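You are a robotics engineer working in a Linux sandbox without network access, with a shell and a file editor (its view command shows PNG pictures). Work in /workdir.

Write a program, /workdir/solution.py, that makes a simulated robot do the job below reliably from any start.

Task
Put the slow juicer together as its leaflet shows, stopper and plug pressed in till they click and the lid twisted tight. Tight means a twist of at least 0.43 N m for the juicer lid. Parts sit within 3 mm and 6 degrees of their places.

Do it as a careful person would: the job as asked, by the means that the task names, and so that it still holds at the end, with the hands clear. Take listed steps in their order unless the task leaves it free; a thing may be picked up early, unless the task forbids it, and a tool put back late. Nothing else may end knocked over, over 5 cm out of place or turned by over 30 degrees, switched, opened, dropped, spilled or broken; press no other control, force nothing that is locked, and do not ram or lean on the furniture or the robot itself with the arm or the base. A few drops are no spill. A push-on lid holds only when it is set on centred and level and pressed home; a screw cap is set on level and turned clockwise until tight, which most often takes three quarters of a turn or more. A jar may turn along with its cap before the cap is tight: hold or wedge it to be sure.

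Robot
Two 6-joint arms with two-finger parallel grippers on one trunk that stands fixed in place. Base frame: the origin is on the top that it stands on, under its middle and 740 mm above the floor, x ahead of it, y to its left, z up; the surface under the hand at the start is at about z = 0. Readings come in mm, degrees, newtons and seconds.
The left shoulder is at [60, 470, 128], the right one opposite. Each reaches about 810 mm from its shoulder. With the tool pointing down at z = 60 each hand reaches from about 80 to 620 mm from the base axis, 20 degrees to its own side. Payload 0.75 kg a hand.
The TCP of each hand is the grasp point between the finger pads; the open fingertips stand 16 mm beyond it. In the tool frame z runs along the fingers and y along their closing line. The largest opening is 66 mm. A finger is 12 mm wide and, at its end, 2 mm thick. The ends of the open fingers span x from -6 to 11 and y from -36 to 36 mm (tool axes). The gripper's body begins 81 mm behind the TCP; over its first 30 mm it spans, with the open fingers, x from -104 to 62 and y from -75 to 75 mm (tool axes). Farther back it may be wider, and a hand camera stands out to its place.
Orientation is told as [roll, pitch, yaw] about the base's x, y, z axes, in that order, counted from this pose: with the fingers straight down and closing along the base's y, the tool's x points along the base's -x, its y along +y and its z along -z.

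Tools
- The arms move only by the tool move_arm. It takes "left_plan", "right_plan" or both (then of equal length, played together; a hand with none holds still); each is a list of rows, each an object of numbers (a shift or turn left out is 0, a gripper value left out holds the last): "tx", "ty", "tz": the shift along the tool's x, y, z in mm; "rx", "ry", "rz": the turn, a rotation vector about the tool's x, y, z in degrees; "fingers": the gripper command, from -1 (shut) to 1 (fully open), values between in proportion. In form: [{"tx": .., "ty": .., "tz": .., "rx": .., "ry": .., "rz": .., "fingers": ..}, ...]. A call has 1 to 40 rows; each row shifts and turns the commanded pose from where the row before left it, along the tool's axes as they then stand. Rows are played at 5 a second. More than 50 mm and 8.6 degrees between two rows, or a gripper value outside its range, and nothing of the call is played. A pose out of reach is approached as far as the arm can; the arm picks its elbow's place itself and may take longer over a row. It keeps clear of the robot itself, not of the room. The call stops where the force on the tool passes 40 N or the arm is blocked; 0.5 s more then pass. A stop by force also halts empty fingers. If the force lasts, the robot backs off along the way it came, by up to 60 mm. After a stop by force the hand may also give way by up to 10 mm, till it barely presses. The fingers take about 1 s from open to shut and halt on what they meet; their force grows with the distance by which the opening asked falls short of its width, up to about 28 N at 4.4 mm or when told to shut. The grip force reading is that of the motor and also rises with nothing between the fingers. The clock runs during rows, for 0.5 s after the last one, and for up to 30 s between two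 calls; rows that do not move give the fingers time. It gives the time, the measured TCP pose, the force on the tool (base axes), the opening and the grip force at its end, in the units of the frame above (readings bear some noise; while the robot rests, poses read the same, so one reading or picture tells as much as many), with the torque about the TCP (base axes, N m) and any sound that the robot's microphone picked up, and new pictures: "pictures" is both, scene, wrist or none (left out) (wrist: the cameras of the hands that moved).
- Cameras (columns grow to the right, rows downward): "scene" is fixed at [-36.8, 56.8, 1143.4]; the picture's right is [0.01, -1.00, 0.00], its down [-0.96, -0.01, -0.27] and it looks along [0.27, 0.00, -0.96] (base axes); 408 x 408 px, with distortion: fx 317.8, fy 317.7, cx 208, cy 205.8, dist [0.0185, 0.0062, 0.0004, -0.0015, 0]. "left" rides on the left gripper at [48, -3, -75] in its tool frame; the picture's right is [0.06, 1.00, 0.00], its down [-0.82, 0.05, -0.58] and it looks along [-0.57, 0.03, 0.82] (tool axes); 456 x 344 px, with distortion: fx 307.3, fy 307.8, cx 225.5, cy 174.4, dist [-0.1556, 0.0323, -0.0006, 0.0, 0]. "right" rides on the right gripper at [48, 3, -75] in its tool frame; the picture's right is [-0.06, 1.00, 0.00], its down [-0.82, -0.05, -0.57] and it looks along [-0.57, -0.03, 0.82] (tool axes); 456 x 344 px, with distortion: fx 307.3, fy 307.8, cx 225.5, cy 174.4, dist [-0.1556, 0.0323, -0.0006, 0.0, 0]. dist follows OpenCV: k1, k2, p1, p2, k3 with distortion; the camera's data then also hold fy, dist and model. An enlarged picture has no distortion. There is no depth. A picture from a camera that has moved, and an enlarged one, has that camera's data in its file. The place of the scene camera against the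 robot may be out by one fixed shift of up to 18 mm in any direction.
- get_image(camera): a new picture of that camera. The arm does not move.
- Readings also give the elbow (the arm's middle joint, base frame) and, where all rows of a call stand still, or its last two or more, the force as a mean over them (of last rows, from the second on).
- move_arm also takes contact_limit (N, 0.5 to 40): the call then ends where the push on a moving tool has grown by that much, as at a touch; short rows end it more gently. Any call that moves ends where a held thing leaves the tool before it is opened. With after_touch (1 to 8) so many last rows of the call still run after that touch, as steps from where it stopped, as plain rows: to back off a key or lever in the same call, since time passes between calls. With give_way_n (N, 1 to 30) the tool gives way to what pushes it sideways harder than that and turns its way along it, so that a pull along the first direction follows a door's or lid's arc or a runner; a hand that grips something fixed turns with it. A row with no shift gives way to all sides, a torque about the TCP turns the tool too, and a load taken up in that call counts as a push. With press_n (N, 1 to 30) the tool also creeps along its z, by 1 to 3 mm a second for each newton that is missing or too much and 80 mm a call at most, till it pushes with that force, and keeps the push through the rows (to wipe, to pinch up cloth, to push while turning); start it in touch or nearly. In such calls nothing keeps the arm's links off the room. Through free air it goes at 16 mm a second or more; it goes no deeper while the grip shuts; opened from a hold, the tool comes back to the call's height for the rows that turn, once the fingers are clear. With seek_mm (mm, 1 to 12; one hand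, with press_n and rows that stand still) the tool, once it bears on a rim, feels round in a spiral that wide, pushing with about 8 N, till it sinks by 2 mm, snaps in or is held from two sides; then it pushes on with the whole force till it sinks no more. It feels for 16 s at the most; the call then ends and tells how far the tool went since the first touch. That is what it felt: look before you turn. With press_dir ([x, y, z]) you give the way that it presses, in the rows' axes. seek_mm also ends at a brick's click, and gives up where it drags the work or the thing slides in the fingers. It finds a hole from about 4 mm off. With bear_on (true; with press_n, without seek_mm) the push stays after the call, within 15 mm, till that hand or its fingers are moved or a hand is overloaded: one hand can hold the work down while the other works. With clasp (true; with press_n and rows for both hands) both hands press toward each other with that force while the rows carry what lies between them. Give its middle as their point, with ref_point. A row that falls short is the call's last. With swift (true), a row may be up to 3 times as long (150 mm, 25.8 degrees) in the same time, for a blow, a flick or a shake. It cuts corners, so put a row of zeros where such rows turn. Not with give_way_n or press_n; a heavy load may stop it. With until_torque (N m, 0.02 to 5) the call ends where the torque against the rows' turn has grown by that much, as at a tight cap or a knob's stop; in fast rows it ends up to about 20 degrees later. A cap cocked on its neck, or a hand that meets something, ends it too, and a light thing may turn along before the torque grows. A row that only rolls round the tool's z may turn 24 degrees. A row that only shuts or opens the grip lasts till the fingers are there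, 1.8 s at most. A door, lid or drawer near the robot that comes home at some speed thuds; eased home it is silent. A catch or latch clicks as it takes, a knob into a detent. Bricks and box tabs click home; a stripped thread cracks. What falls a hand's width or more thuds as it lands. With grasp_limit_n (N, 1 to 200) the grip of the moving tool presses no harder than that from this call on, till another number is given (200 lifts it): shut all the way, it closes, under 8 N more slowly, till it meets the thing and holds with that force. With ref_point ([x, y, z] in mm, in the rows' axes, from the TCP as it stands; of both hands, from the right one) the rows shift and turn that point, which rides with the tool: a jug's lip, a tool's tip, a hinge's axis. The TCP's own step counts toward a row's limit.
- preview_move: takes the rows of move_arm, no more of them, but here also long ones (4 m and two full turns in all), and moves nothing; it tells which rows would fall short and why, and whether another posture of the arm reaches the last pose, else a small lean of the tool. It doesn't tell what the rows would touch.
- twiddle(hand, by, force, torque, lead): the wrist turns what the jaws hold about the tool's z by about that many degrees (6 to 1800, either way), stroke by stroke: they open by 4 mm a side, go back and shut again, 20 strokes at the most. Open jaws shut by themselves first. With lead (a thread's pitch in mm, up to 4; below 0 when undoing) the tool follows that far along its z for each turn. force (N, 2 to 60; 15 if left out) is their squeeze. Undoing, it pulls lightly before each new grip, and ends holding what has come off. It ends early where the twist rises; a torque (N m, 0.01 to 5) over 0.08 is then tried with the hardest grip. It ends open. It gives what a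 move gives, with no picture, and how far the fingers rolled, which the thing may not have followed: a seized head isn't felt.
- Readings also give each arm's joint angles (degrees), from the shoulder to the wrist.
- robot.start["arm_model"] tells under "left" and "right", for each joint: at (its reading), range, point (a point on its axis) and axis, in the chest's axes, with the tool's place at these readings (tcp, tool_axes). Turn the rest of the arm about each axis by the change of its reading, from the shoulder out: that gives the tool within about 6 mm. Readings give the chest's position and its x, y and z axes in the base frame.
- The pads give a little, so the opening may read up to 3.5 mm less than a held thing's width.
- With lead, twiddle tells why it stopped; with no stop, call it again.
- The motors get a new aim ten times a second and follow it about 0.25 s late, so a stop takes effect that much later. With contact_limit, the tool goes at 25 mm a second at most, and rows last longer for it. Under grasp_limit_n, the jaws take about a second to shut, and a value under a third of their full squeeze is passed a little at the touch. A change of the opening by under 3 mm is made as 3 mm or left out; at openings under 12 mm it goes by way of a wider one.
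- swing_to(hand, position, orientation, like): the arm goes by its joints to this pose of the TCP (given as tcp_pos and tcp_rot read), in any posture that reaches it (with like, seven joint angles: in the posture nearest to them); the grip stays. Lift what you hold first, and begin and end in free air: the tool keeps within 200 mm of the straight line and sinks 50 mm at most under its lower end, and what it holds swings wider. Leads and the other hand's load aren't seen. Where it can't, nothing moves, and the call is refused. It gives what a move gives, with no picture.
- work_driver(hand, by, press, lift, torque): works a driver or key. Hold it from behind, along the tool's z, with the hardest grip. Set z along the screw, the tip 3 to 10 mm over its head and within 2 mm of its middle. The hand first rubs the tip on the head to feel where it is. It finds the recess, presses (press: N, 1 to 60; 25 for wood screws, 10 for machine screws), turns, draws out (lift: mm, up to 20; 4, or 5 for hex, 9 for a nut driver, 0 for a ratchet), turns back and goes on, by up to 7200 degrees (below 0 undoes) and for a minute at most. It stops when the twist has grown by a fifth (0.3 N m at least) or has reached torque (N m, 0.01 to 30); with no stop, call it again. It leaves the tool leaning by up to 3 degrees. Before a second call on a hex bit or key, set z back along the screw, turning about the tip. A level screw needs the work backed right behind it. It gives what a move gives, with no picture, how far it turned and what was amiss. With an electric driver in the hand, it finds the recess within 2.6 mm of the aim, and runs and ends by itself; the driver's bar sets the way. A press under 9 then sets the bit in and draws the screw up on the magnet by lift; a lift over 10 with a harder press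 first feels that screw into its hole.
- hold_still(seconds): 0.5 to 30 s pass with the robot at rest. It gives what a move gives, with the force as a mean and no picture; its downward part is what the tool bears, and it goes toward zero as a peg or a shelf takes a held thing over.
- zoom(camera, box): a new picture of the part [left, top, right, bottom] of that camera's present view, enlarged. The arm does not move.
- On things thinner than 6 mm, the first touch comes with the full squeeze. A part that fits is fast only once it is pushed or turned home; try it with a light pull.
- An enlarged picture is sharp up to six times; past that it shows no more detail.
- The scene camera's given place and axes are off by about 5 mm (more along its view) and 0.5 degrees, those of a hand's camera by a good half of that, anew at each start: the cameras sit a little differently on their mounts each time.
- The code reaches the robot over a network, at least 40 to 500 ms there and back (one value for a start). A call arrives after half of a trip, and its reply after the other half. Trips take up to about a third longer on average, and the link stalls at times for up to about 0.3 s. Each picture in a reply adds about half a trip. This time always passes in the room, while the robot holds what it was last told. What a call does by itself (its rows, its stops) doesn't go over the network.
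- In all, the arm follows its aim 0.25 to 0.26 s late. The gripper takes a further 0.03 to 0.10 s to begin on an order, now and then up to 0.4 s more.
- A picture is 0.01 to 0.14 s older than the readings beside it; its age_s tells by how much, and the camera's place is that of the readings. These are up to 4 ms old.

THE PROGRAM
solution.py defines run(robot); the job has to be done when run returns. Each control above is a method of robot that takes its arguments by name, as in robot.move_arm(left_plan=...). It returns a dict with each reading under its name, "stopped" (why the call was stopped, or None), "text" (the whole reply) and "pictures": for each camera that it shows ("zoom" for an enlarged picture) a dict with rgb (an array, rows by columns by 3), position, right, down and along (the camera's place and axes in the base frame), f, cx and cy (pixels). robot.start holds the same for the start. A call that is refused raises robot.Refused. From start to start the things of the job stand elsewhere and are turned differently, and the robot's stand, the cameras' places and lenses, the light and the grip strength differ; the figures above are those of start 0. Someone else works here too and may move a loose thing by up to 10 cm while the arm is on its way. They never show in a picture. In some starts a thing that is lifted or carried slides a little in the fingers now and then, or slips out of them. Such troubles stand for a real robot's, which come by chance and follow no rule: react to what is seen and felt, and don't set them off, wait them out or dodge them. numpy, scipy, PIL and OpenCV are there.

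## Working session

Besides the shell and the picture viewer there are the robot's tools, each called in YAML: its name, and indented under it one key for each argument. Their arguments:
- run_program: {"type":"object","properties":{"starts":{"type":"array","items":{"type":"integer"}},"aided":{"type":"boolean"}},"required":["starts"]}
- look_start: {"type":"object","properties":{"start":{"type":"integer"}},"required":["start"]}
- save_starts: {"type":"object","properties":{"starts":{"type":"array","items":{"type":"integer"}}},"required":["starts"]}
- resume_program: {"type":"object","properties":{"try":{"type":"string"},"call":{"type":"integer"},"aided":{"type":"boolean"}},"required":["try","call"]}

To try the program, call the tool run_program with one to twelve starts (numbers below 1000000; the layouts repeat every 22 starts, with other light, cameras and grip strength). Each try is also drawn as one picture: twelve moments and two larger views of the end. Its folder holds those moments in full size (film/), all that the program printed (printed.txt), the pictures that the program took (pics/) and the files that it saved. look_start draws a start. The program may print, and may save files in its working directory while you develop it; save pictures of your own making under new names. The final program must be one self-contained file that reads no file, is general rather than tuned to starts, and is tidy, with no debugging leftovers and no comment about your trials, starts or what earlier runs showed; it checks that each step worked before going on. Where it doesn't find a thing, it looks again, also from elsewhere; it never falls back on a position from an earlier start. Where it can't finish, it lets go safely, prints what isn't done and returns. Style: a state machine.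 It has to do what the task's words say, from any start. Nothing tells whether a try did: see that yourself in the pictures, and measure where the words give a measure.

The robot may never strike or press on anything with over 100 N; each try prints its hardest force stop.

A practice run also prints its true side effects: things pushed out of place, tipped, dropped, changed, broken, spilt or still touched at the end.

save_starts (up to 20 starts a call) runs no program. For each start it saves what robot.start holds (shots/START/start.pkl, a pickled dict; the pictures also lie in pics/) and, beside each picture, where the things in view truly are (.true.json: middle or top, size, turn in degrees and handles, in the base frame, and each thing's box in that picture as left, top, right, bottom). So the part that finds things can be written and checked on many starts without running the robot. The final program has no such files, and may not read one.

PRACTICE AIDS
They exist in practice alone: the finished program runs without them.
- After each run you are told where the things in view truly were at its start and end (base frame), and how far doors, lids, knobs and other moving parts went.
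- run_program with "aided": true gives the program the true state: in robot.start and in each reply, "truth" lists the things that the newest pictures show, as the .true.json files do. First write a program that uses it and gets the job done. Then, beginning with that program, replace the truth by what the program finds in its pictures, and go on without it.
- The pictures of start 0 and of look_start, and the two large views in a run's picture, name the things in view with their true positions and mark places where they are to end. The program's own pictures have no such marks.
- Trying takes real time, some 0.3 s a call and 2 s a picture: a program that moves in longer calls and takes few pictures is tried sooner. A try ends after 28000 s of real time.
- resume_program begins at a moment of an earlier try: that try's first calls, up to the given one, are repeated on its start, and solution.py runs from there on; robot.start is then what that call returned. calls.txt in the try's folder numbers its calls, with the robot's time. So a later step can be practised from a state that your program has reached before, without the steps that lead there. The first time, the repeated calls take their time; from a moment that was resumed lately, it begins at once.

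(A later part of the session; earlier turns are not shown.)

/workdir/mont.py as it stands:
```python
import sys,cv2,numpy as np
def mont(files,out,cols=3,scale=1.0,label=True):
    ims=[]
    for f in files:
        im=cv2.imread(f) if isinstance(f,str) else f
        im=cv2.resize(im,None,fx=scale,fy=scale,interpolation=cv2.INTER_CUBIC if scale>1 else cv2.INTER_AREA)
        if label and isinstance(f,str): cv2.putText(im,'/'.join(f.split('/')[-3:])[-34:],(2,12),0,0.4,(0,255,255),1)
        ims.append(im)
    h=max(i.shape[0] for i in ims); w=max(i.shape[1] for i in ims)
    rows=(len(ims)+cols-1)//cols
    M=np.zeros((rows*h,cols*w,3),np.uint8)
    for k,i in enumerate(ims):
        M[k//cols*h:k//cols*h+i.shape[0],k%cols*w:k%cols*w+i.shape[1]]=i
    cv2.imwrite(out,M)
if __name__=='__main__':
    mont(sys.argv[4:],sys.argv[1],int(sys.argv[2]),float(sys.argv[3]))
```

View /workdir/tmp/a.png

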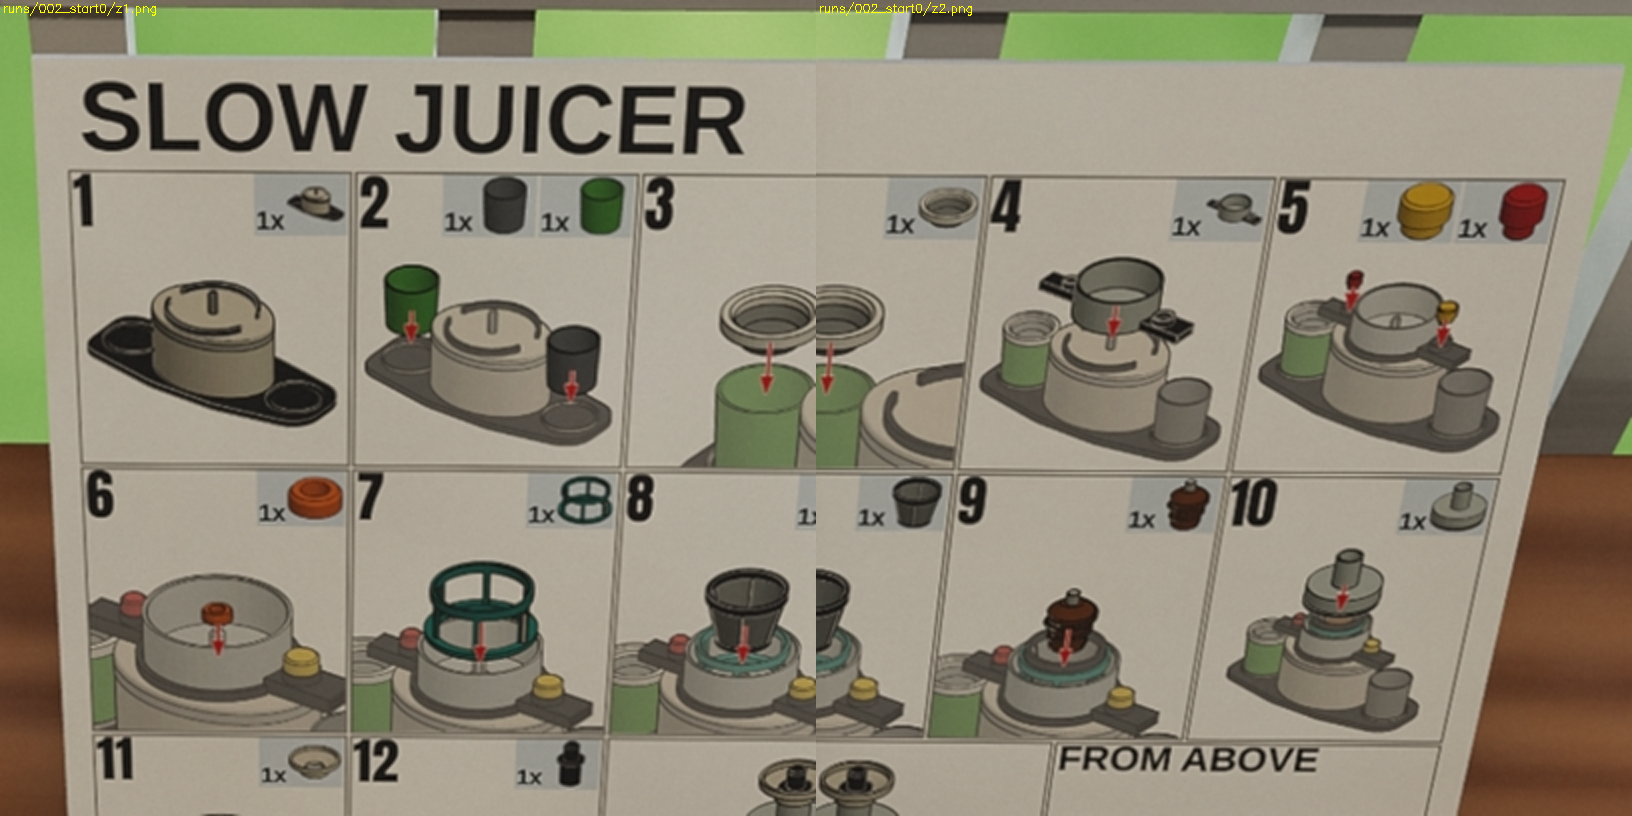

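View /workdir/tmp/b.png

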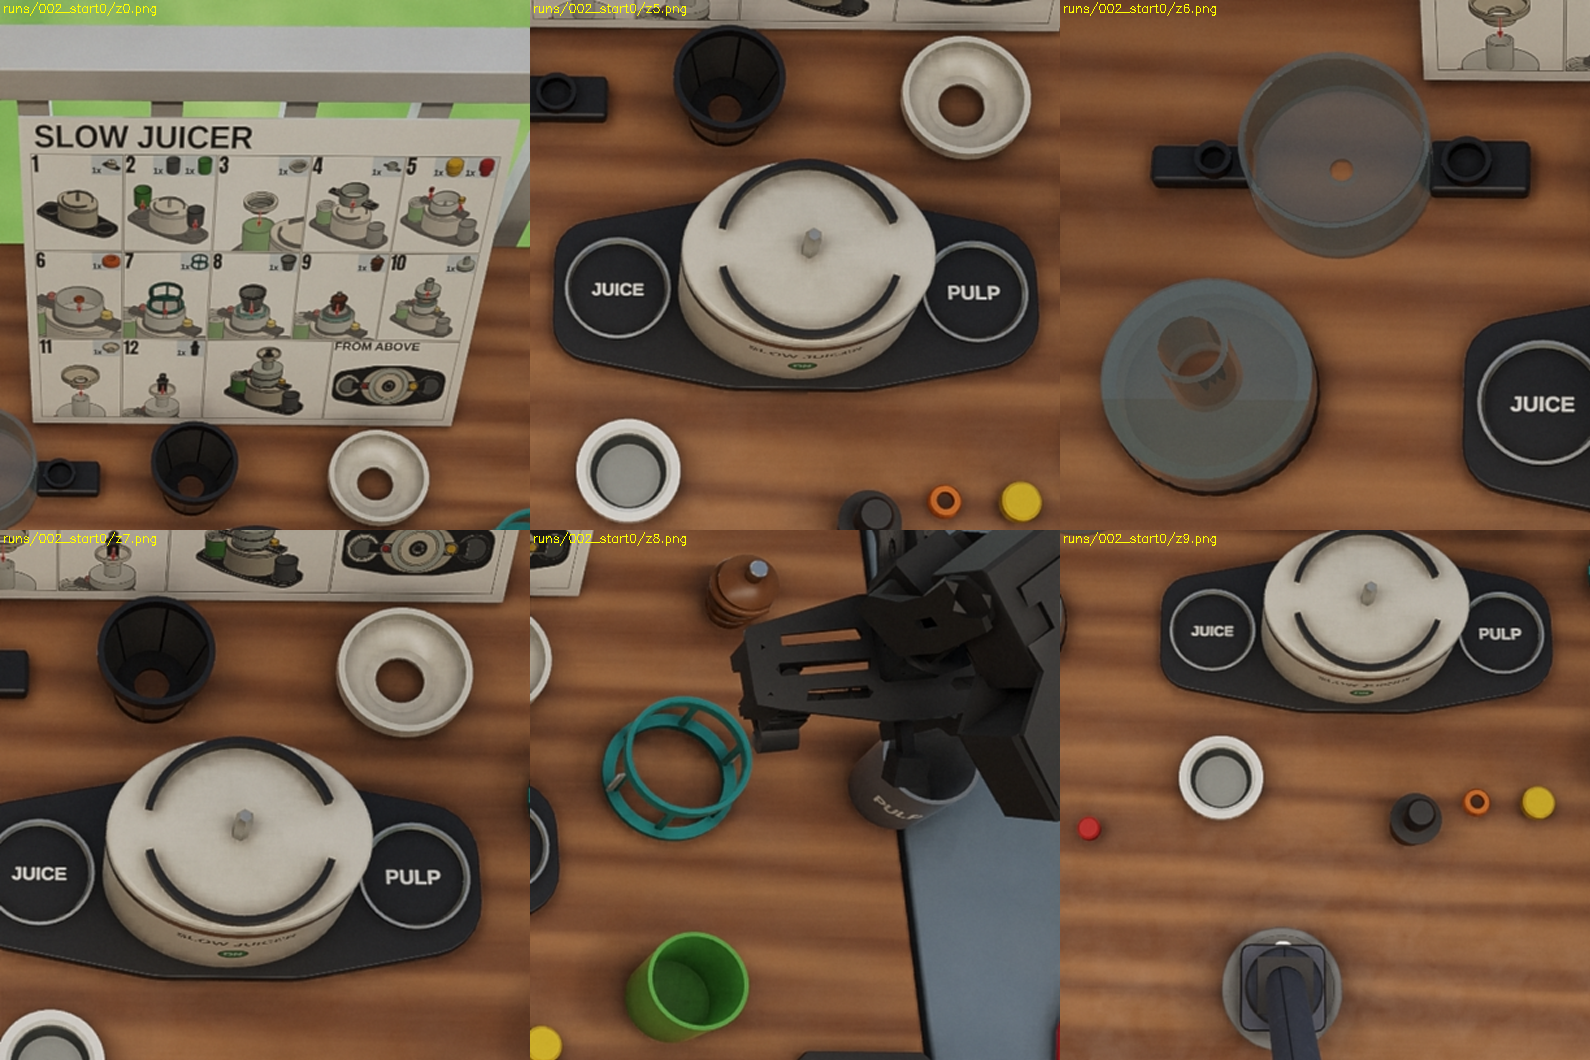

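```bash
cd /workdir; python3 mont.py tmp/a.png 2 2 runs/002_start0/z[3-4].png; python3 - <<'EOF'
import pickle,cv2,json,numpy as np
from mont import mont
ims=[]
for s in range(12):
    d=pickle.load(open(f'shots/{s}/start.pkl','rb'))
    ims.append(d['pictures']['scene']['rgb'][...,::-1].copy())
    t=json.load(open(f'shots/{s}/pics/000_scene.true.json'))['things']
    print(s,d['pictures']['scene']['position'],d['pictures']['scene']['along'],round(d['pictures']['scene']['f']),d['left_tcp_pos'],d['right_tcp_pos'],d['chest position'] if 'chest position' in d else '')
    print('   ',' | '.join('%s %d,%d,%d y%d'%(x['name'].split()[0][:2]+'.'+x['name'].split()[-1],*x['centre'],x['yaw']) for x in t))
mont(ims,'tmp/b.png',4,1.0)
print(d.keys())
EOF
```

```text
0 [ -36.8   56.8 1143.4] [ 0.2726  0.0034 -0.9621] 318 [300.3, 469.7, 326.7] [278.0, -312.4, 363.5] [-0.0, -0.0, 127.9]
    ju.base 320,-70,69 y-90 | ju.cup 201,-329,35 y66 | pu.cup 373,-517,35 y-116 | fo.sieve 182,53,12 y157 | ju.drum 475,190,25 y-90 | sh.seal 165,-175,5 y178 | wi.cage 381,-342,28 y-76 | ju.strainer 469,-19,33 y-74 | ju.auger 530,-404,35 y69 | fe.hopper 469,-199,18 y-90 | fo.pusher 142,-114,40 y36 | dr.stopper 136,168,11 y76 | pu.plug 163,-227,11 y69 | ju.lid 327,261,46 y-6 | pu.slider 325,480,14 y-90 | lo.bone 235,480,11 y-90
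1 [-141.7  538.4  928.6] [ 0.3567 -0.5605 -0.7474] 460 [397.0, 470.4, 248.7] [374.3, -401.4, 253.7] [0.0, -0.0, 128.0]
    ju.base 320,-70,69 y-90 | ju.cup 257,-351,35 y-74 | pu.cup 257,-463,35 y127 | fo.sieve 186,-211,12 y-83 | ju.drum 475,190,25 y-90 | sh.seal 49,126,5 y-8 | wi.cage 423,-332,28 y-77 | ju.strainer 585,-383,33 y179 | ju.auger 529,-491,35 y78 | fe.hopper 465,-131,18 y-85 | fo.pusher 172,96,40 y-153 | dr.stopper 192,-138,11 y-83 | pu.plug 80,-243,11 y125 | ju.lid 275,244,46 y-86 | pu.slider 325,480,14 y-90 | pu.wheel 445,535,11 y-90
2 [  -4.2 -182.2 1163.7] [ 0.2751  0.0416 -0.9605] 429 [300.0, 469.7, 326.4] [300.1, -470.1, 322.4] [0.0, 0.1, 127.9]
    ju.base 370,-70,69 y-90 | ju.cup 185,-383,35 y1 | pu.cup 291,-330,35 y14 | fo.sieve 221,-174,12 y-157 | ju.drum 525,190,25 y-90 | sh.seal 518,-45,5 y-54 | wi.cage 457,-325,28 y-94 | ju.strainer 636,-415,33 y118 | ju.auger 493,-447,35 y-176 | fe.hopper 525,-200,18 y-90 | fo.pusher 104,69,40 y-53 | dr.stopper 498,-106,11 y148 | pu.plug 237,-11,11 y-87 | ju.lid 346,214,46 y169 | lo.bone 285,480,11 y-90 | pu.slider 375,480,14 y-90
3 [ -87.6  244.2 1499.3] [ 0.2729 -0.2169 -0.9373] 551 [300.3, 469.7, 326.6] [300.3, -470.0, 322.6] [0.0, -0.0, 128.0]
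    ju.base 320,-70,69 y-90 | ju.cup 240,-371,35 y-180 | pu.cup 206,-481,35 y88 | fo.sieve 105,-225,12 y-63 | ju.drum 475,190,25 y-90 | sh.seal 118,-92,5 y66 | wi.cage 424,-326,28 y3 | ju.strainer 575,-385,33 y-132 | ju.auger 402,-435,35 y162 | fe.hopper 467,-201,18 y-84 | fo.pusher 187,-2,40 y159 | dr.stopper 360,177,11 y73 | pu.plug 107,-341,11 y-76 | ju.lid 140,125,46 y-99 | pu.slider 325,480,14 y-90 | lo.bone 235,480,11 y-90
4 [ -86.6  802.7 1059.7] [ 0.2247 -0.6629 -0.7142] 551 [289.2, 26.0, 250.7] [332.1, -356.2, 254.4] [-0.2, 0.0, 127.9]
    ju.base 289,-67,69 y-87 | ju.cup 140,-271,35 y-119 | pu.cup 340,-497,35 y97 | fo.sieve 119,-164,12 y83 | ju.drum 454,179,25 y-89 | sh.seal 163,-9,5 y30 | wi.cage 320,-349,28 y-144 | ju.strainer 613,-373,33 y-140 | ju.auger 475,-465,35 y-180 | fe.hopper 471,-191,18 y-91 | fo.pusher 107,53,40 y-22 | dr.stopper 409,-12,11 y149 | pu.plug 487,20,11 y94 | ju.lid 191,239,46 y-87 | ju.leaflet 634,-70,133 y-90
5 [-212.7 -127.  1463.8] [ 0.2674  0.0628 -0.9615] 495 [396.3, 469.8, 271.5] [329.6, -345.4, 276.5] [-0.1, -0.1, 127.9]
    ju.base 285,-52,69 y-93 | ju.cup 261,-330,35 y-107 | pu.cup 242,-459,35 y1 | fo.sieve 75,-294,12 y123 | ju.drum 460,116,25 y-84 | sh.seal 445,-127,5 y-67 | wi.cage 387,-355,28 y-90 | ju.strainer 526,-365,33 y171 | ju.auger 353,-486,35 y125 | fe.hopper 455,-229,18 y-95 | fo.pusher 104,128,40 y-88 | dr.stopper 120,-31,11 y37 | pu.plug 83,-102,11 y-142 | ju.lid 235,268,46 y-169 | pu.slider 325,480,14 y-90 | pu.wheel 445,535,11 y-90
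6 [  -7.   315.9 1143.4] [ 0.2656 -0.3282 -0.9065] 509 [300.5, 470.0, 326.2] [264.1, -324.8, 359.2] [0.1, 0.1, 128.1]
    ju.base 308,-78,69 y-95 | ju.cup 243,-341,35 y-164 | pu.cup 266,-469,35 y-45 | fo.sieve 73,-282,12 y161 | ju.drum 452,251,25 y-89 | sh.seal 168,23,5 y114 | wi.cage 380,-338,28 y-90 | ju.strainer 582,-395,33 y74 | ju.auger 457,-447,35 y132 | fe.hopper 463,-217,18 y-88 | fo.pusher 461,-81,40 y-88 | dr.stopper 115,-6,11 y151 | pu.plug 77,-107,11 y120 | ju.lid 231,205,46 y80 | pu.slider 325,480,14 y-90 | pu.slider 325,565,14 y-90
7 [  30.4 -162.7 1169.5] [ 0.2023  0.0128 -0.9792] 393 [289.3, 27.3, 250.5] [278.8, -219.2, 323.7] [0.2, -0.1, 127.9]
    ju.base 348,-46,69 y-87 | ju.cup 297,-338,35 y-91 | pu.cup 313,-457,35 y-117 | fo.sieve 108,-203,12 y71 | ju.drum 515,170,25 y-87 | sh.seal 128,64,5 y-92 | wi.cage 478,-370,28 y-91 | ju.strainer 521,-48,33 y21 | ju.auger 618,-402,35 y68 | fe.hopper 515,-206,18 y-76 | fo.pusher 203,36,40 y2 | dr.stopper 231,-187,11 y-174 | pu.plug 226,107,11 y-62 | ju.lid 343,314,46 y128 | ju.leaflet 688,-57,133 y-90
8 [  70.1  235.5 1130.5] [ 0.148  -0.3045 -0.9409] 452 [300.0, 469.8, 316.7] [358.0, -481.7, 320.0] [-0.1, -0.0, 128.1]
    ju.base 320,-70,69 y-90 | ju.cup 228,-385,35 y12 | pu.cup 264,-513,35 y75 | fo.sieve 161,-211,12 y-107 | ju.drum 475,190,25 y-90 | sh.seal 156,-124,5 y-175 | wi.cage 354,-339,28 y-94 | ju.strainer 571,-400,33 y-117 | ju.auger 404,-457,35 y69 | fe.hopper 467,-40,18 y-77 | fo.pusher 183,13,40 y69 | dr.stopper 212,-76,11 y16 | pu.plug 127,-343,11 y-26 | ju.lid 136,165,46 y-91 | pu.slider 325,480,14 y-90 | pu.slider 325,565,14 y-90
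9 [ -67.  -245.2 1490.9] [ 0.2537  0.1189 -0.9599] 426 [300.6, 470.1, 326.6] [307.4, -284.6, 330.5] [-0.1, 0.0, 128.0]
    ju.base 361,-65,69 y-90 | ju.cup 267,-417,35 y-94 | pu.cup 516,-340,35 y-160 | fo.sieve 217,-182,12 y110 | ju.drum 521,203,25 y-90 | sh.seal 228,-43,5 y-127 | wi.cage 490,-500,28 y-118 | ju.strainer 649,-372,33 y163 | ju.auger 290,-329,35 y-88 | fe.hopper 514,-227,18 y-92 | fo.pusher 307,162,40 y-153 | dr.stopper 155,61,11 y-20 | pu.plug 245,94,11 y128 | ju.lid 357,317,46 y116 | lo.bone 285,480,11 y-90 | pu.slider 375,480,14 y-90
10 [-136.8 -249.8 1151.7] [ 0.2966  0.0925 -0.9505] 403 [300.2, 470.2, 318.7] [343.2, -461.7, 322.2] [0.1, 0.1, 128.1]
    ju.base 320,-70,69 y-90 | ju.cup 262,-336,35 y-96 | pu.cup 296,-445,35 y-127 | fo.sieve 184,-242,12 y-86 | ju.drum 469,189,25 y-90 | sh.seal 98,-147,5 y30 | wi.cage 70,-268,28 y88 | ju.strainer 417,-321,33 y172 | ju.auger 457,-475,35 y-162 | fe.hopper 466,-193,18 y-95 | fo.pusher 122,-26,40 y-135 | dr.stopper 215,110,11 y7 | pu.plug 176,-121,11 y43 | ju.lid 241,258,46 y-98 | pu.slider 325,480,14 y-90 | lo.bone 235,480,11 y-90
11 [-135.  -177.4 1481.7] [ 0.2479  0.0939 -0.9642] 455 [300.1, 470.0, 326.5] [300.4, -470.2, 322.8] [0.1, -0.1, 127.8]
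    ju.base 316,-68,69 y-88 | ju.cup 201,-364,35 y-13 | pu.cup 205,-494,35 y-75 | fo.sieve 139,-177,12 y162 | ju.drum 475,190,25 y-90 | sh.seal 146,-57,5 y-68 | wi.cage 386,-331,28 y-106 | ju.strainer 650,-369,33 y115 | ju.auger 389,-454,35 y111 | fe.hopper 475,-200,18 y-90 | fo.pusher 142,31,40 y45 | dr.stopper 471,-40,11 y-68 | pu.plug 284,-353,11 y-167 | ju.lid 149,243,46 y113 | pu.slider 325,480,14 y-90 | lo.bone 235,480,11 y-90
dict_keys(['stopped', 'text', 'time_s', 'left_tcp_pos', 'left_tcp_rot', 'left_force', 'left_wrist_torque', 'left_opening', 'left_finger_force', 'left_joint angles', 'left_elbow', 'right_tcp_pos', 'right_tcp_rot', 'right_force', 'right_wrist_torque', 'right_opening', 'right_finger_force', 'right_joint angles', 'right_elbow', 'chest position', 'chest axes', 'pictures', 'arm_model'])
```

View /workdir/tmp/a.png

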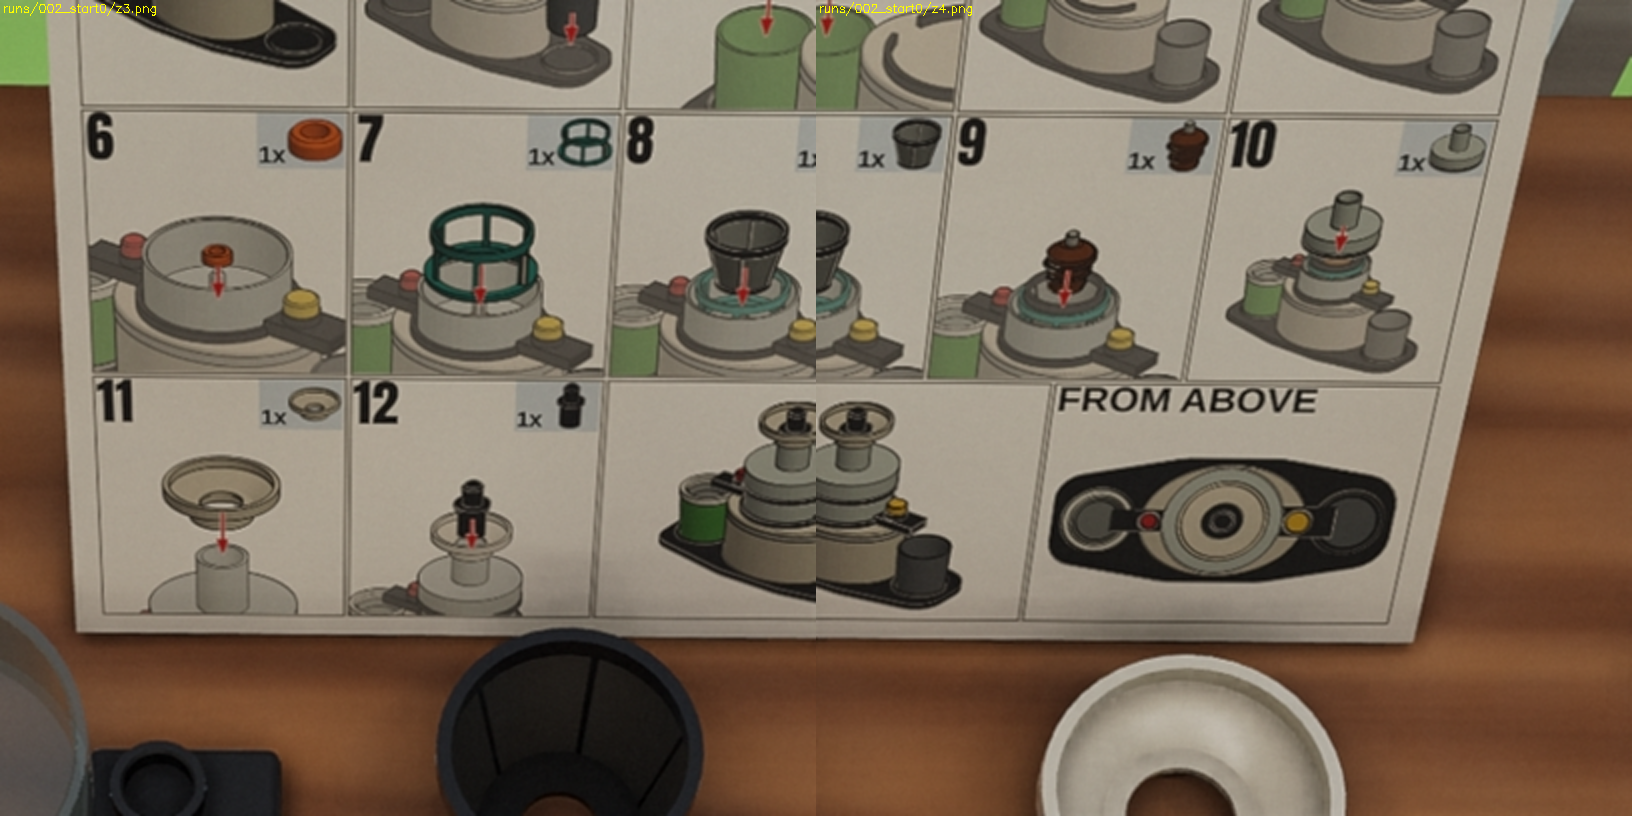

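View /workdir/tmp/b.png

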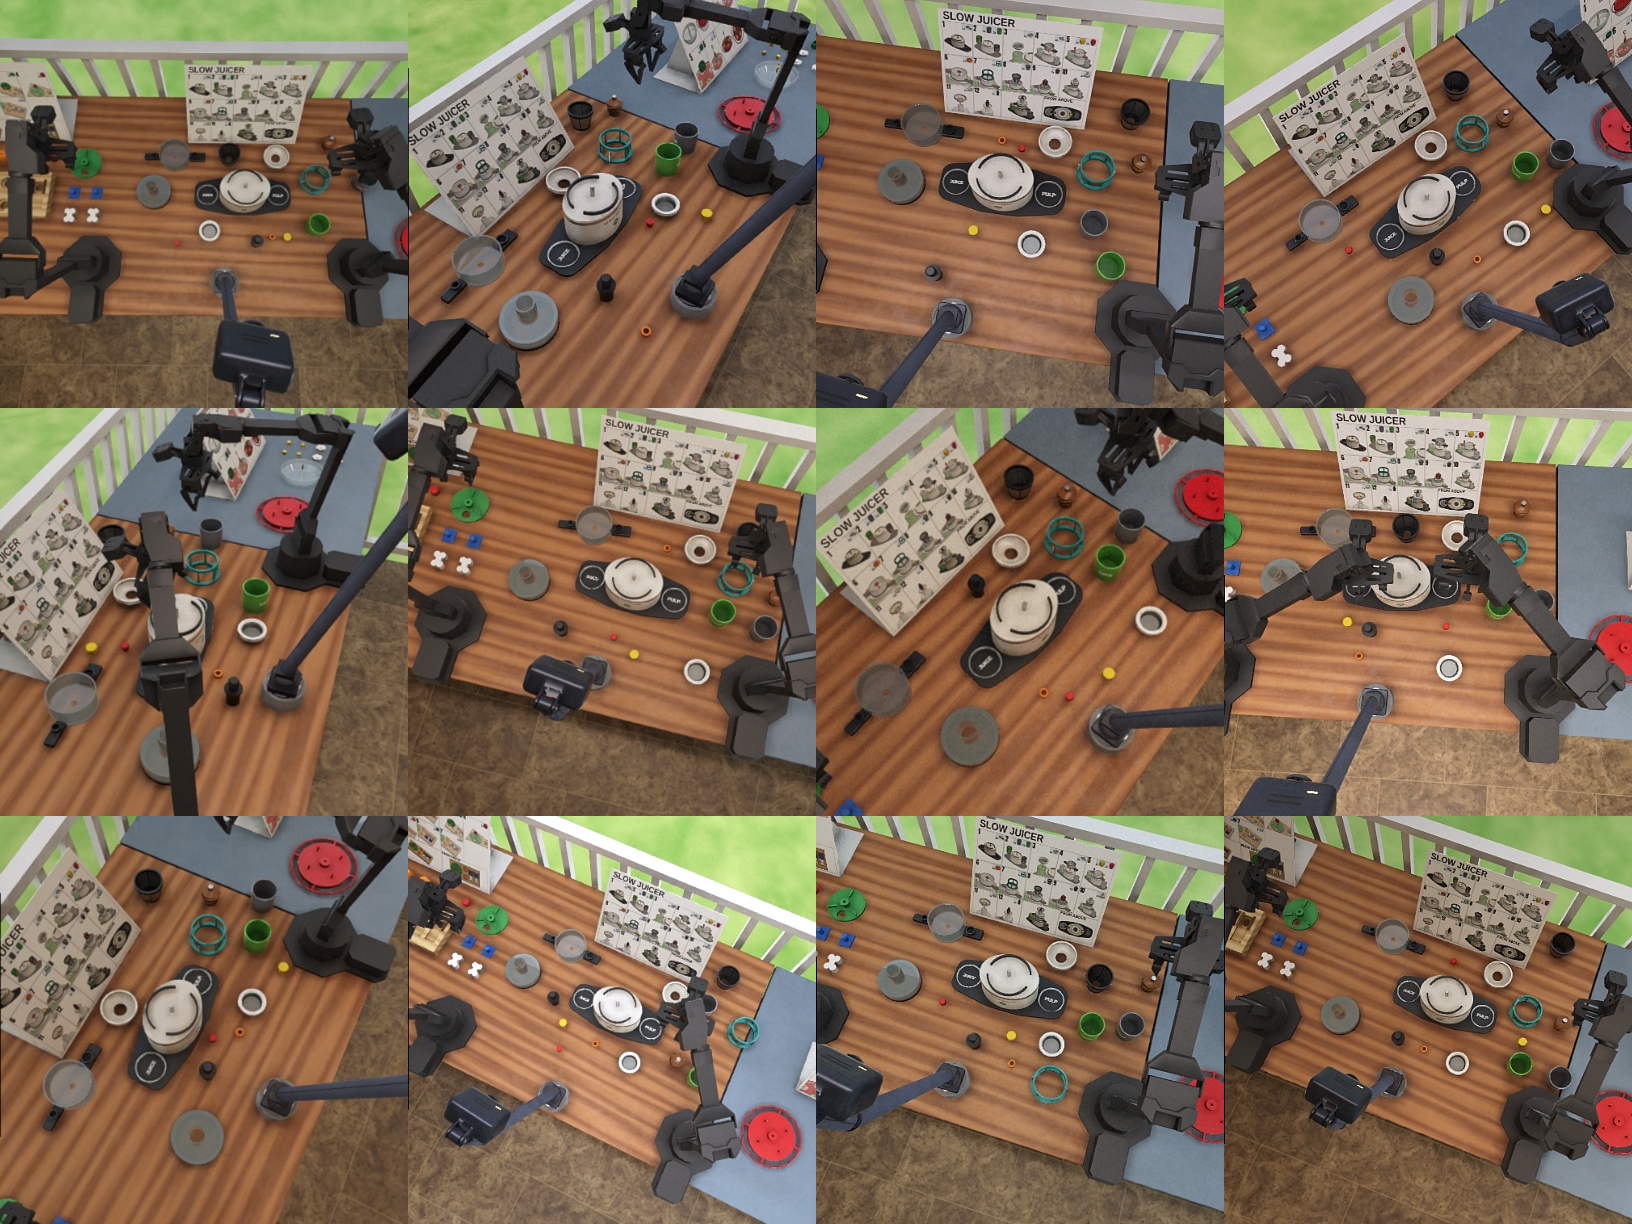

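```bash
cd /workdir; cat > kin.py <<'EOF'
import numpy as np, cv2, pickle, math
from scipy.spatial.transform import Rotation as Rot
def Rx(a): c,s=math.cos(math.radians(a)),math.sin(math.radians(a)); return np.array([[1,0,0],[0,c,-s],[0,s,c]])
def Ry(a): c,s=math.cos(math.radians(a)),math.sin(math.radians(a)); return np.array([[c,0,s],[0,1,0],[-s,0,c]])
def Rz(a): c,s=math.cos(math.radians(a)),math.sin(math.radians(a)); return np.array([[c,-s,0],[s,c,0],[0,0,1]])
def rv(v): return Rot.from_rotvec(np.asarray(v,float),degrees=True).as_matrix()
def lg(R): return Rot.from_matrix(R).as_rotvec(degrees=True)
DOWN=np.diag([-1.,1,-1])
def T(R=np.eye(3),p=(0,0,0)):
    M=np.eye(4); M[:3,:3]=R; M[:3,3]=p; return M
def inv(M): return T(M[:3,:3].T,-M[:3,:3].T@M[:3,3])
def rpy(r): return Rz(r[2])@Ry(r[1])@Rx(r[0])@DOWN
def to_rpy(R): return Rot.from_matrix(R@DOWN).as_euler('xyz',degrees=True)
SH={'left':np.array([60,470,128.]),'right':np.array([60,-470,128.])}
SG={'left':np.array([-1,1,1,-1,1,-1.]),'right':np.ones(6)}
def q6(r,h): q=r[h+'_joint angles']; return np.array([q[0],q[1],q[3],q[4],q[5],q[6]])*SG[h]
def fk(h,q):
    R=Rz(q[0])@Ry(q[1]); p=SH[h]+R@[60,0,300]
    R=R@Ry(q[2]); p=p+R@[0,0,300]
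    R=R@Rz(q[3])@Ry(q[4])@Rz(q[5]); return T(R,p+R@[0,0,199.7])
def ik(h,M):
    w=M[:3,3]-199.7*M[:3,2]-SH[h]
    a=math.degrees(math.atan2(w[1],w[0])); r=math.hypot(w[0],w[1]); d=np.linalg.norm(w); L=math.hypot(60,300)
    c=(L*L+d*d-9e4)/(2*L*d)
    if abs(c)>1: return None
    q1=math.degrees(math.atan2(r,w[2])-math.acos(c)-math.atan2(60,300))
    e=Ry(q1)@[60,0,300]; q2=math.degrees(math.atan2(r-e[0],w[2]-e[2]))-q1
    W=(Rz(a)@Ry(q1+q2)).T@M[:3,:3]
    return np.array([a,q1,q2,math.degrees(math.atan2(W[1,2],W[0,2])),math.degrees(math.acos(W[2,2])),math.degrees(math.atan2(W[2,1],-W[2,0]))])
def pose(r,h): return T(rpy(r[h+'_tcp_rot']),r[h+'_tcp_pos'])
def rows(A,B,step=40,turn=8):
    d=B[:3,3]-A[:3,3]; w=lg(A[:3,:3].T@B[:3,:3])
    n=max(1,math.ceil(max(np.linalg.norm(d)/step,np.linalg.norm(w)/turn)))
    out=[]
    for i in range(n):
        t=(A[:3,:3]@rv(w*i/n)).T@d/n
        out.append(dict(zip(('tx','ty','tz','rx','ry','rz'),map(float,[*t,*(w/n)]))))
    return out
class Arm:
    def __init__(s,robot,h):
        s.robot=robot; s.h=h; s.r=robot.start; s.cmd=pose(s.r,h)
    def now(s): return pose(s.r,s.h)
    def go(s,B,step=40,turn=8,fingers=None,tail=0,**kw):
        rs=rows(s.cmd,B,step,turn)+[{} for _ in range(tail)]
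        if fingers is not None: rs[0]['fingers']=fingers
        for i in range(0,len(rs),40):
            s.r=s.robot.move_arm(**{s.h+'_plan':rs[i:i+40]},**(kw if i+40>=len(rs) else {k:v for k,v in kw.items() if k!='pictures'}))
            if s.r['stopped']: print('STOP',s.r['stopped']); break
        s.cmd=B.copy(); return s.r
    def show(s,tag=''):
        N=s.now(); qc=ik(s.h,s.cmd)
        print(tag,'t',s.r['time_s'],'cmd',s.cmd[:3,3].round(1),'err',(N[:3,3]-s.cmd[:3,3]).round(1),lg(N[:3,:3]@s.cmd[:3,:3].T).round(1),'dq',None if qc is None else (q6(s.r,s.h)-qc).round(1),'F',s.r[s.h+'_force'],s.r[s.h+'_wrist_torque'],s.r[s.h+'_opening'])
EOF
python3 - <<'EOF'
from kin import *
np.set_printoptions(suppress=True,precision=2,linewidth=200)
for s in range(12):
    d=pickle.load(open(f'shots/{s}/start.pkl','rb'))
    for h in ('left','right'):
        q=q6(d,h); A=fk(h,q); B=pose(d,h)
        p=d['pictures'][h]; C=inv(B)@T(np.array([p['right'],p['down'],p['along']]).T,p['position'])
        print(s,h,A[:3,3]-B[:3,3],lg(A[:3,:3]@B[:3,:3].T),ik(h,B)-q,C[:3,3],lg(C[:3,:3]),p['f'],p['cx'],p['cy'],p['dist'],p['rgb'].shape)
EOF
cat > solution.py <<'EOF'
import sys; sys.path.insert(0,'/workdir')
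from kin import *
np.set_printoptions(suppress=True,precision=2,linewidth=200)
def run(robot):
    a=Arm(robot,'right'); a.show()
    for i in range(3): a.go(a.cmd); a.show('zero')
    def mv(d,**k):
        B=a.cmd.copy(); B[:3,3]+=d; a.go(B,**k); a.show(str(d))
    for d in ([0,0,-50],[0,0,0],[0,0,-50],[0,0,50],[0,0,0],[0,0,-50],[50,0,0],[0,0,0],[-50,0,0],[0,50,0],[0,-50,0]): mv(d)
    print(a.r['text'])
    for i in range(8): mv([1,0,0])
    for i in range(12): mv([-1,0,0])
    for i in range(8): mv([0,0,1])
    for i in range(12): mv([0,0,-1])
    for i in range(8): mv([0,1,0])
    for i in range(8): mv([0,-1,0])
    print(robot.preview_move(right_plan=[{'tx':-400,'ty':300}]))
EOF
```

```text
0 left [ 0.28 -0.21 -0.23] [-0.    0.1  -0.07] [ 0.05 -0.1   0.04  0.   -0.04 -0.02] [ 48.59  -2.07 -74.75] [-28.14 -26.45  83.62] 307.3 225.5 174.4 [-0.16  0.03 -0.    0.    0.  ] (344, 456, 3)
0 right [ 0.74  0.35 -0.1 ] [-0.    0.09 -0.01] [ 0.07 -0.19  0.17 -0.06 -0.06  0.03] [ 47.15   3.12 -75.1 ] [-26.93 -28.49  90.22] 307.3 225.5 174.4 [-0.16  0.03 -0.    0.    0.  ] (344, 456, 3)
1 left [-0.13  0.19  0.27] [-0.   0.1  0. ] [-0.03 -0.04  0.1   0.   -0.16 -0.03] [ 46.75  -2.98 -74.69] [-27.94 -26.34  83.62] 307.3 225.5 174.4 [-0.16  0.03 -0.    0.    0.  ] (344, 456, 3)
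1 right [ 0.34  0.58 -0.04] [-0.01 -0.01  0.1 ] [-0.09 -0.08  0.08  0.01  0.01  0.01] [ 47.46   2.47 -75.09] [-26.81 -28.45  90.15] 307.3 225.5 174.4 [-0.16  0.03 -0.    0.    0.  ] (344, 456, 3)
2 left [0.23 0.21 0.07] [-0.    0.1  -0.07] [-0.05 -0.11  0.11  0.   -0.1  -0.12] [ 47.62  -1.19 -74.67] [-28.09 -26.48  83.64] 307.3 225.5 174.4 [-0.16  0.03 -0.    0.    0.  ] (344, 456, 3)
2 right [0.21 0.19 0.44] [ 0.   -0.    0.07] [-0.04 -0.06  0.14 -0.   -0.08  0.03] [ 47.26   3.29 -75.3 ] [-26.89 -28.61  90.17] 307.3 225.5 174.4 [-0.16  0.03 -0.    0.    0.  ] (344, 456, 3)
3 left [0.46 0.21 0.36] [-0.   -0.    0.03] [-0.05 -0.1   0.16  0.   -0.06 -0.02] [ 46.69  -3.77 -74.86] [-27.95 -26.39  83.69] 307.3 225.5 174.4 [-0.16  0.03 -0.    0.    0.  ] (344, 456, 3)
3 right [0.36 0.09 0.23] [ 0.   -0.    0.07] [-0.02 -0.08  0.11 -0.   -0.03  0.05] [ 47.93   2.37 -75.07] [-26.77 -28.54  90.3 ] 307.3 225.5 174.4 [-0.16  0.03 -0.    0.    0.  ] (344, 456, 3)
4 left [ 0.08 -0.22 -0.17] [-0.    0.01  0.  ] [-0.   -0.09  0.13  0.01 -0.05  0.01] [ 49.02  -2.84 -74.71] [-28.08 -26.42  83.62] 307.3 225.5 174.4 [-0.16  0.03 -0.    0.    0.  ] (344, 456, 3)
4 right [ 0.63 -0.09  0.25] [ 0.02  0.02 -0.01] [ 0.08 -0.11  0.16 -0.02 -0.06  0.07] [ 48.82   3.31 -74.18] [-26.87 -28.43  90.22] 307.3 225.5 174.4 [-0.16  0.03 -0.    0.    0.  ] (344, 456, 3)
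5 left [ 0.48 -0.04  0.11] [ 0.   -0.   -0.09] [ 0.01 -0.09  0.13 -0.   -0.03 -0.08] [ 48.79  -3.59 -74.7 ] [-28.05 -26.43  83.67] 307.3 225.5 174.4 [-0.16  0.03 -0.    0.    0.  ] (344, 456, 3)
5 right [0.43 0.36 0.53] [ 0.08 -0.07 -0.02] [ 0.   -0.05  0.15 -0.05 -0.   -0.02] [ 48.2    3.31 -75.37] [-26.9  -28.58  90.26] 307.3 225.5 174.4 [-0.16  0.03 -0.    0.    0.  ] (344, 456, 3)
6 left [ 0.42 -0.09 -0.15] [-0.    0.1  -0.07] [ 0.02 -0.13  0.08  0.   -0.05 -0.05] [ 47.83  -4.49 -74.78] [-28.04 -26.41  83.58] 307.3 225.5 174.4 [-0.16  0.03 -0.    0.    0.  ] (344, 456, 3)
6 right [0.19 0.13 0.21] [-0.01 -0.03  0.06] [-0.01 -0.05  0.09  0.02 -0.02  0.05] [ 48.39   2.49 -74.86] [-26.83 -28.57  90.14] 307.3 225.5 174.4 [-0.16  0.03 -0.    0.    0.  ] (344, 456, 3)
7 left [ 0.15  0.04 -0.5 ] [0.09 0.06 0.  ] [-0.02 -0.09  0.07  0.02 -0.08 -0.01] [ 46.72  -3.43 -74.93] [-28.19 -26.41  83.61] 307.3 225.5 174.4 [-0.16  0.03 -0.    0.    0.  ] (344, 456, 3)
7 right [-0.03  0.36 -0.36] [-0.11  0.12  0.07] [-0.03 -0.14  0.1  -0.02 -0.12  0.03] [ 47.76   2.68 -75.15] [-26.94 -28.53  90.23] 307.3 225.5 174.4 [-0.16  0.03 -0.    0.    0.  ] (344, 456, 3)
8 left [ 0.24  0.11 -0.09] [-0.    0.1  -0.07] [-0.03 -0.1   0.07  0.   -0.06 -0.1 ] [ 46.85  -3.97 -74.8 ] [-28.17 -26.42  83.61] 307.3 225.5 174.4 [-0.16  0.03 -0.    0.    0.  ] (344, 456, 3)
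8 right [0.24 0.1  0.19] [-0.07  0.01  0.04] [-0.07 -0.06  0.1   0.08 -0.04 -0.01] [ 47.96   2.49 -75.09] [-26.92 -28.5   90.21] 307.3 225.5 174.4 [-0.16  0.03 -0.    0.    0.  ] (344, 456, 3)
9 left [0.16 0.14 0.36] [ 0.09  0.   -0.04] [ 0.04 -0.05  0.12 -0.09 -0.07 -0.03] [ 48.98  -2.72 -74.85] [-28.03 -26.46  83.63] 307.3 225.5 174.4 [-0.16  0.03 -0.    0.    0.  ] (344, 456, 3)
9 right [0.58 0.11 0.16] [ 0.1 -0.  -0. ] [ 0.1  -0.07  0.11 -0.08  0.02  0.07] [ 47.73   3.39 -75.09] [-26.77 -28.53  90.24] 307.3 225.5 174.4 [-0.16  0.03 -0.    0.    0.  ] (344, 456, 3)
10 left [ 0.31  0.22 -0.01] [-0.   0.1  0. ] [-0.05 -0.12  0.1   0.   -0.08 -0.05] [ 48.02  -3.88 -74.77] [-27.99 -26.46  83.63] 307.3 225.5 174.4 [-0.16  0.03 -0.    0.    0.  ] (344, 456, 3)
10 right [ 0.28  0.11 -0.24] [-0.01 -0.    0.1 ] [-0.03 -0.04 -0.01  0.02  0.05  0.07] [ 48.26   2.8  -74.88] [-26.83 -28.55  90.19] 307.3 225.5 174.4 [-0.16  0.03 -0.    0.    0.  ] (344, 456, 3)
11 left [ 0.48 -0.42 -0.03] [ 0.  -0.  -0.1] [ 0.1  -0.08  0.06 -0.    0.02  0.  ] [ 46.92  -1.72 -74.57] [-28.12 -26.49  83.52] 307.3 225.5 174.4 [-0.16  0.03 -0.    0.    0.  ] (344, 456, 3)
11 right [ 0.08  0.2  -0.04] [0.  0.1 0.1] [-0.05 -0.08  0.05 -0.   -0.08  0.05] [ 47.06   2.9  -75.14] [-26.88 -28.62  90.07] 307.3 225.5 174.4 [-0.16  0.03 -0.    0.    0.  ] (344, 456, 3)
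```

run_program:
  starts: [0]

```text
start 0: the program ran to its end; ended at 57 s after 71 calls; force stops 0; side effects: none; picture: runs/003_start0/film.png
truly, at the start (base frame, mm): juicer base middle [320.0, -70.0, 69.0], turned -90.0 degrees; juice cup middle [201.0, -329.0, 35.0], turned 66.0 degrees; pulp cup middle [373.0, -517.0, 35.0], turned -116.0 degrees; foam sieve middle [182.0, 53.0, 12.0], turned 157.0 degrees; juicer drum middle [475.0, 190.0, 25.0], turned -90.0 degrees; shaft seal middle [165.0, -175.0, 5.0], turned 178.0 degrees; wiper cage middle [381.0, -342.0, 28.0], turned -76.0 degrees; juice strainer middle [469.0, -19.0, 33.0], turned -74.0 degrees; juicer auger middle [530.0, -404.0, 35.0], turned 69.0 degrees; feed hopper middle [469.0, -199.0, 18.0], turned -90.0 degrees; food pusher middle [142.0, -114.0, 40.0], turned 36.0 degrees; drip stopper middle [136.0, 168.0, 11.0], turned 76.0 degrees; pulp plug middle [163.0, -227.0, 11.0], turned 69.0 degrees; juicer lid middle [327.0, 261.0, 46.0], turned -6.0 degrees; puzzle slider middle [325.0, 480.0, 14.0], turned -90.0 degrees; locking bone middle [235.0, 480.0, 11.0], turned -90.0 degrees
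truly, at the end (base frame, mm): juicer base middle [320.0, -70.0, 69.0], turned -90.0 degrees; juice cup middle [201.0, -329.0, 35.0], turned 66.0 degrees; pulp cup middle [373.0, -517.0, 35.0], turned -116.0 degrees; foam sieve middle [182.0, 53.0, 12.0], turned 157.0 degrees; juicer drum middle [475.0, 190.0, 25.0], turned -90.0 degrees; shaft seal middle [165.0, -175.0, 5.0], turned 178.0 degrees; wiper cage middle [381.0, -342.0, 28.0], turned -76.0 degrees; juice strainer middle [469.0, -19.0, 33.0], turned -74.0 degrees; juicer auger middle [530.0, -404.0, 35.0], turned 69.0 degrees; feed hopper middle [469.0, -199.0, 18.0], turned -90.0 degrees; food pusher middle [142.0, -114.0, 40.0], turned 36.0 degrees; drip stopper middle [136.0, 168.0, 11.0], turned 76.0 degrees; pulp plug middle [163.0, -227.0, 11.0], turned 69.0 degrees; juicer lid middle [327.0, 261.0, 46.0], turned -6.0 degrees; puzzle slider middle [325.0, 480.0, 14.0], turned -90.0 degrees; locking bone middle [235.0, 480.0, 11.0], turned -90.0 degrees
 -0.3] F [2.1, 1.1, 3.2] [-0.2, 0.3, 0.02] 66.0
[0, 1, 0] t 47.1 cmd [ 274.  -308.4  259.5] err [ 0.5 -0.7 -0.8] [-0.1  0.4  0. ] dq [-0.3  0.3 -0.1  0.2  0.3 -0.3] F [2.4, 1.1, 2.9] [-0.22, 0.24, 0.01] 66.0
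[0, 1, 0] t 47.9 cmd [ 274.  -307.4  259.5] err [-0.2 -1.  -0.7] [-0.1  0.4  0. ] dq [-0.2  0.2 -0.   0.2  0.3 -0.2] F [0.5, -0.6, 0.2] [-0.19, 0.24, 0.0] 66.0
[0, 1, 0] t 48.7 cmd [ 274.  -306.4  259.5] err [-0.9 -1.5 -0.8] [-0.1  0.4  0. ] dq [-0.2  0.1  0.1  0.2  0.2 -0.2] F [0.4, -0.9, 1.0] [-0.22, 0.26, 0.02] 66.0
[0, 1, 0] t 49.4 cmd [ 274.  -305.4  259.5] err [-0.9 -2.4 -0.8] [-0.1  0.4  0. ] dq [-0.4 -0.   0.2  0.2  0.2 -0.4] F [0.7, -1.8, 0.4] [-0.23, 0.21, -0.01] 66.0
[0, 1, 0] t 50.2 cmd [ 274.  -304.4  259.5] err [-1.4 -2.3 -0.7] [-0.1  0.3  0. ] dq [-0.3 -0.1  0.3  0.2  0.2 -0.3] F [-3.1, -4.4, -2.9] [-0.2, 0.21, 0.01] 66.0
[0, -1, 0] t 51.0 cmd [ 274.  -305.4  259.5] err [-1.3 -1.2 -0.6] [-0.1  0.3  0. ] dq [-0.1 -0.   0.2  0.2  0.2 -0.2] F [-2.9, -1.5, -2.4] [-0.17, 0.2, 0.01] 66.0
[0, -1, 0] t 51.8 cmd [ 274.  -306.4  259.5] err [-1.2 -0.1 -0.6] [-0.1  0.3  0. ] dq [ 0.   0.1  0.1  0.2  0.2 -0. ] F [-0.7, 0.2, 0.6] [-0.12, 0.2, -0.04] 66.0
[0, -1, 0] t 52.6 cmd [ 274.  -307.4  259.5] err [-0.9  0.5 -0.6] [-0.1  0.3  0. ] dq [ 0.1  0.2 -0.   0.2  0.2  0.1] F [0.7, 1.1, 1.5] [-0.11, 0.12, -0.06] 66.0
[0, -1, 0] t 53.4 cmd [ 274.  -308.4  259.5] err [-0.5  0.7 -0.6] [-0.1  0.3  0. ] dq [ 0.1  0.3 -0.1  0.2  0.2  0. ] F [0.8, 2.2, 1.0] [-0.11, 0.16, -0.05] 66.0
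[0, -1, 0] t 54.1 cmd [ 274.  -309.4  259.5] err [-0.1  1.3 -0.6] [-0.1  0.3  0. ] dq [ 0.1  0.4 -0.2  0.2  0.2  0. ] F [4.3, 4.3, 5.0] [-0.11, 0.1, -0.01] 66.0
[0, -1, 0] t 54.9 cmd [ 274.  -310.4  259.5] err [ 0.4  1.6 -0.8] [-0.1  0.3  0. ] dq [ 0.1  0.5 -0.3  0.2  0.2  0.1] F [4.2, 4.0, 4.1] [-0.08, 0.11, -0.02] 66.0
[0, -1, 0] t 55.8 cmd [ 274.  -311.4  259.5] err [ 0.4  1.6 -1.3] [-0.1  0.4  0. ] dq [ 0.1  0.7 -0.3  0.2  0.2  0. ] F [6.9, 6.1, 6.2] [-0.03, 0.06, -0.05] 66.0
[0, -1, 0] t 56.5 cmd [ 274.  -312.4  259.5] err [ 1.3  1.7 -1.6] [-0.1  0.4  0. ] dq [ 0.   0.8 -0.3  0.2  0.1  0. ] F [6.2, 5.4, 4.9] [-0.03, -0.05, -0.02] 66.0
{'stopped': None, 'text': 'right hand would fall short: row 1 (row 1: the arm is stretched; short by 261.0 mm and 0.0 degrees; no clear posture reaches the last pose from here)', 'right hand would fall short': 'row 1 (row 1: the arm is stretched; short by 261.0 mm and 0.0 degrees; no clear posture reaches the last pose from here)', 'pictures': {}}
```

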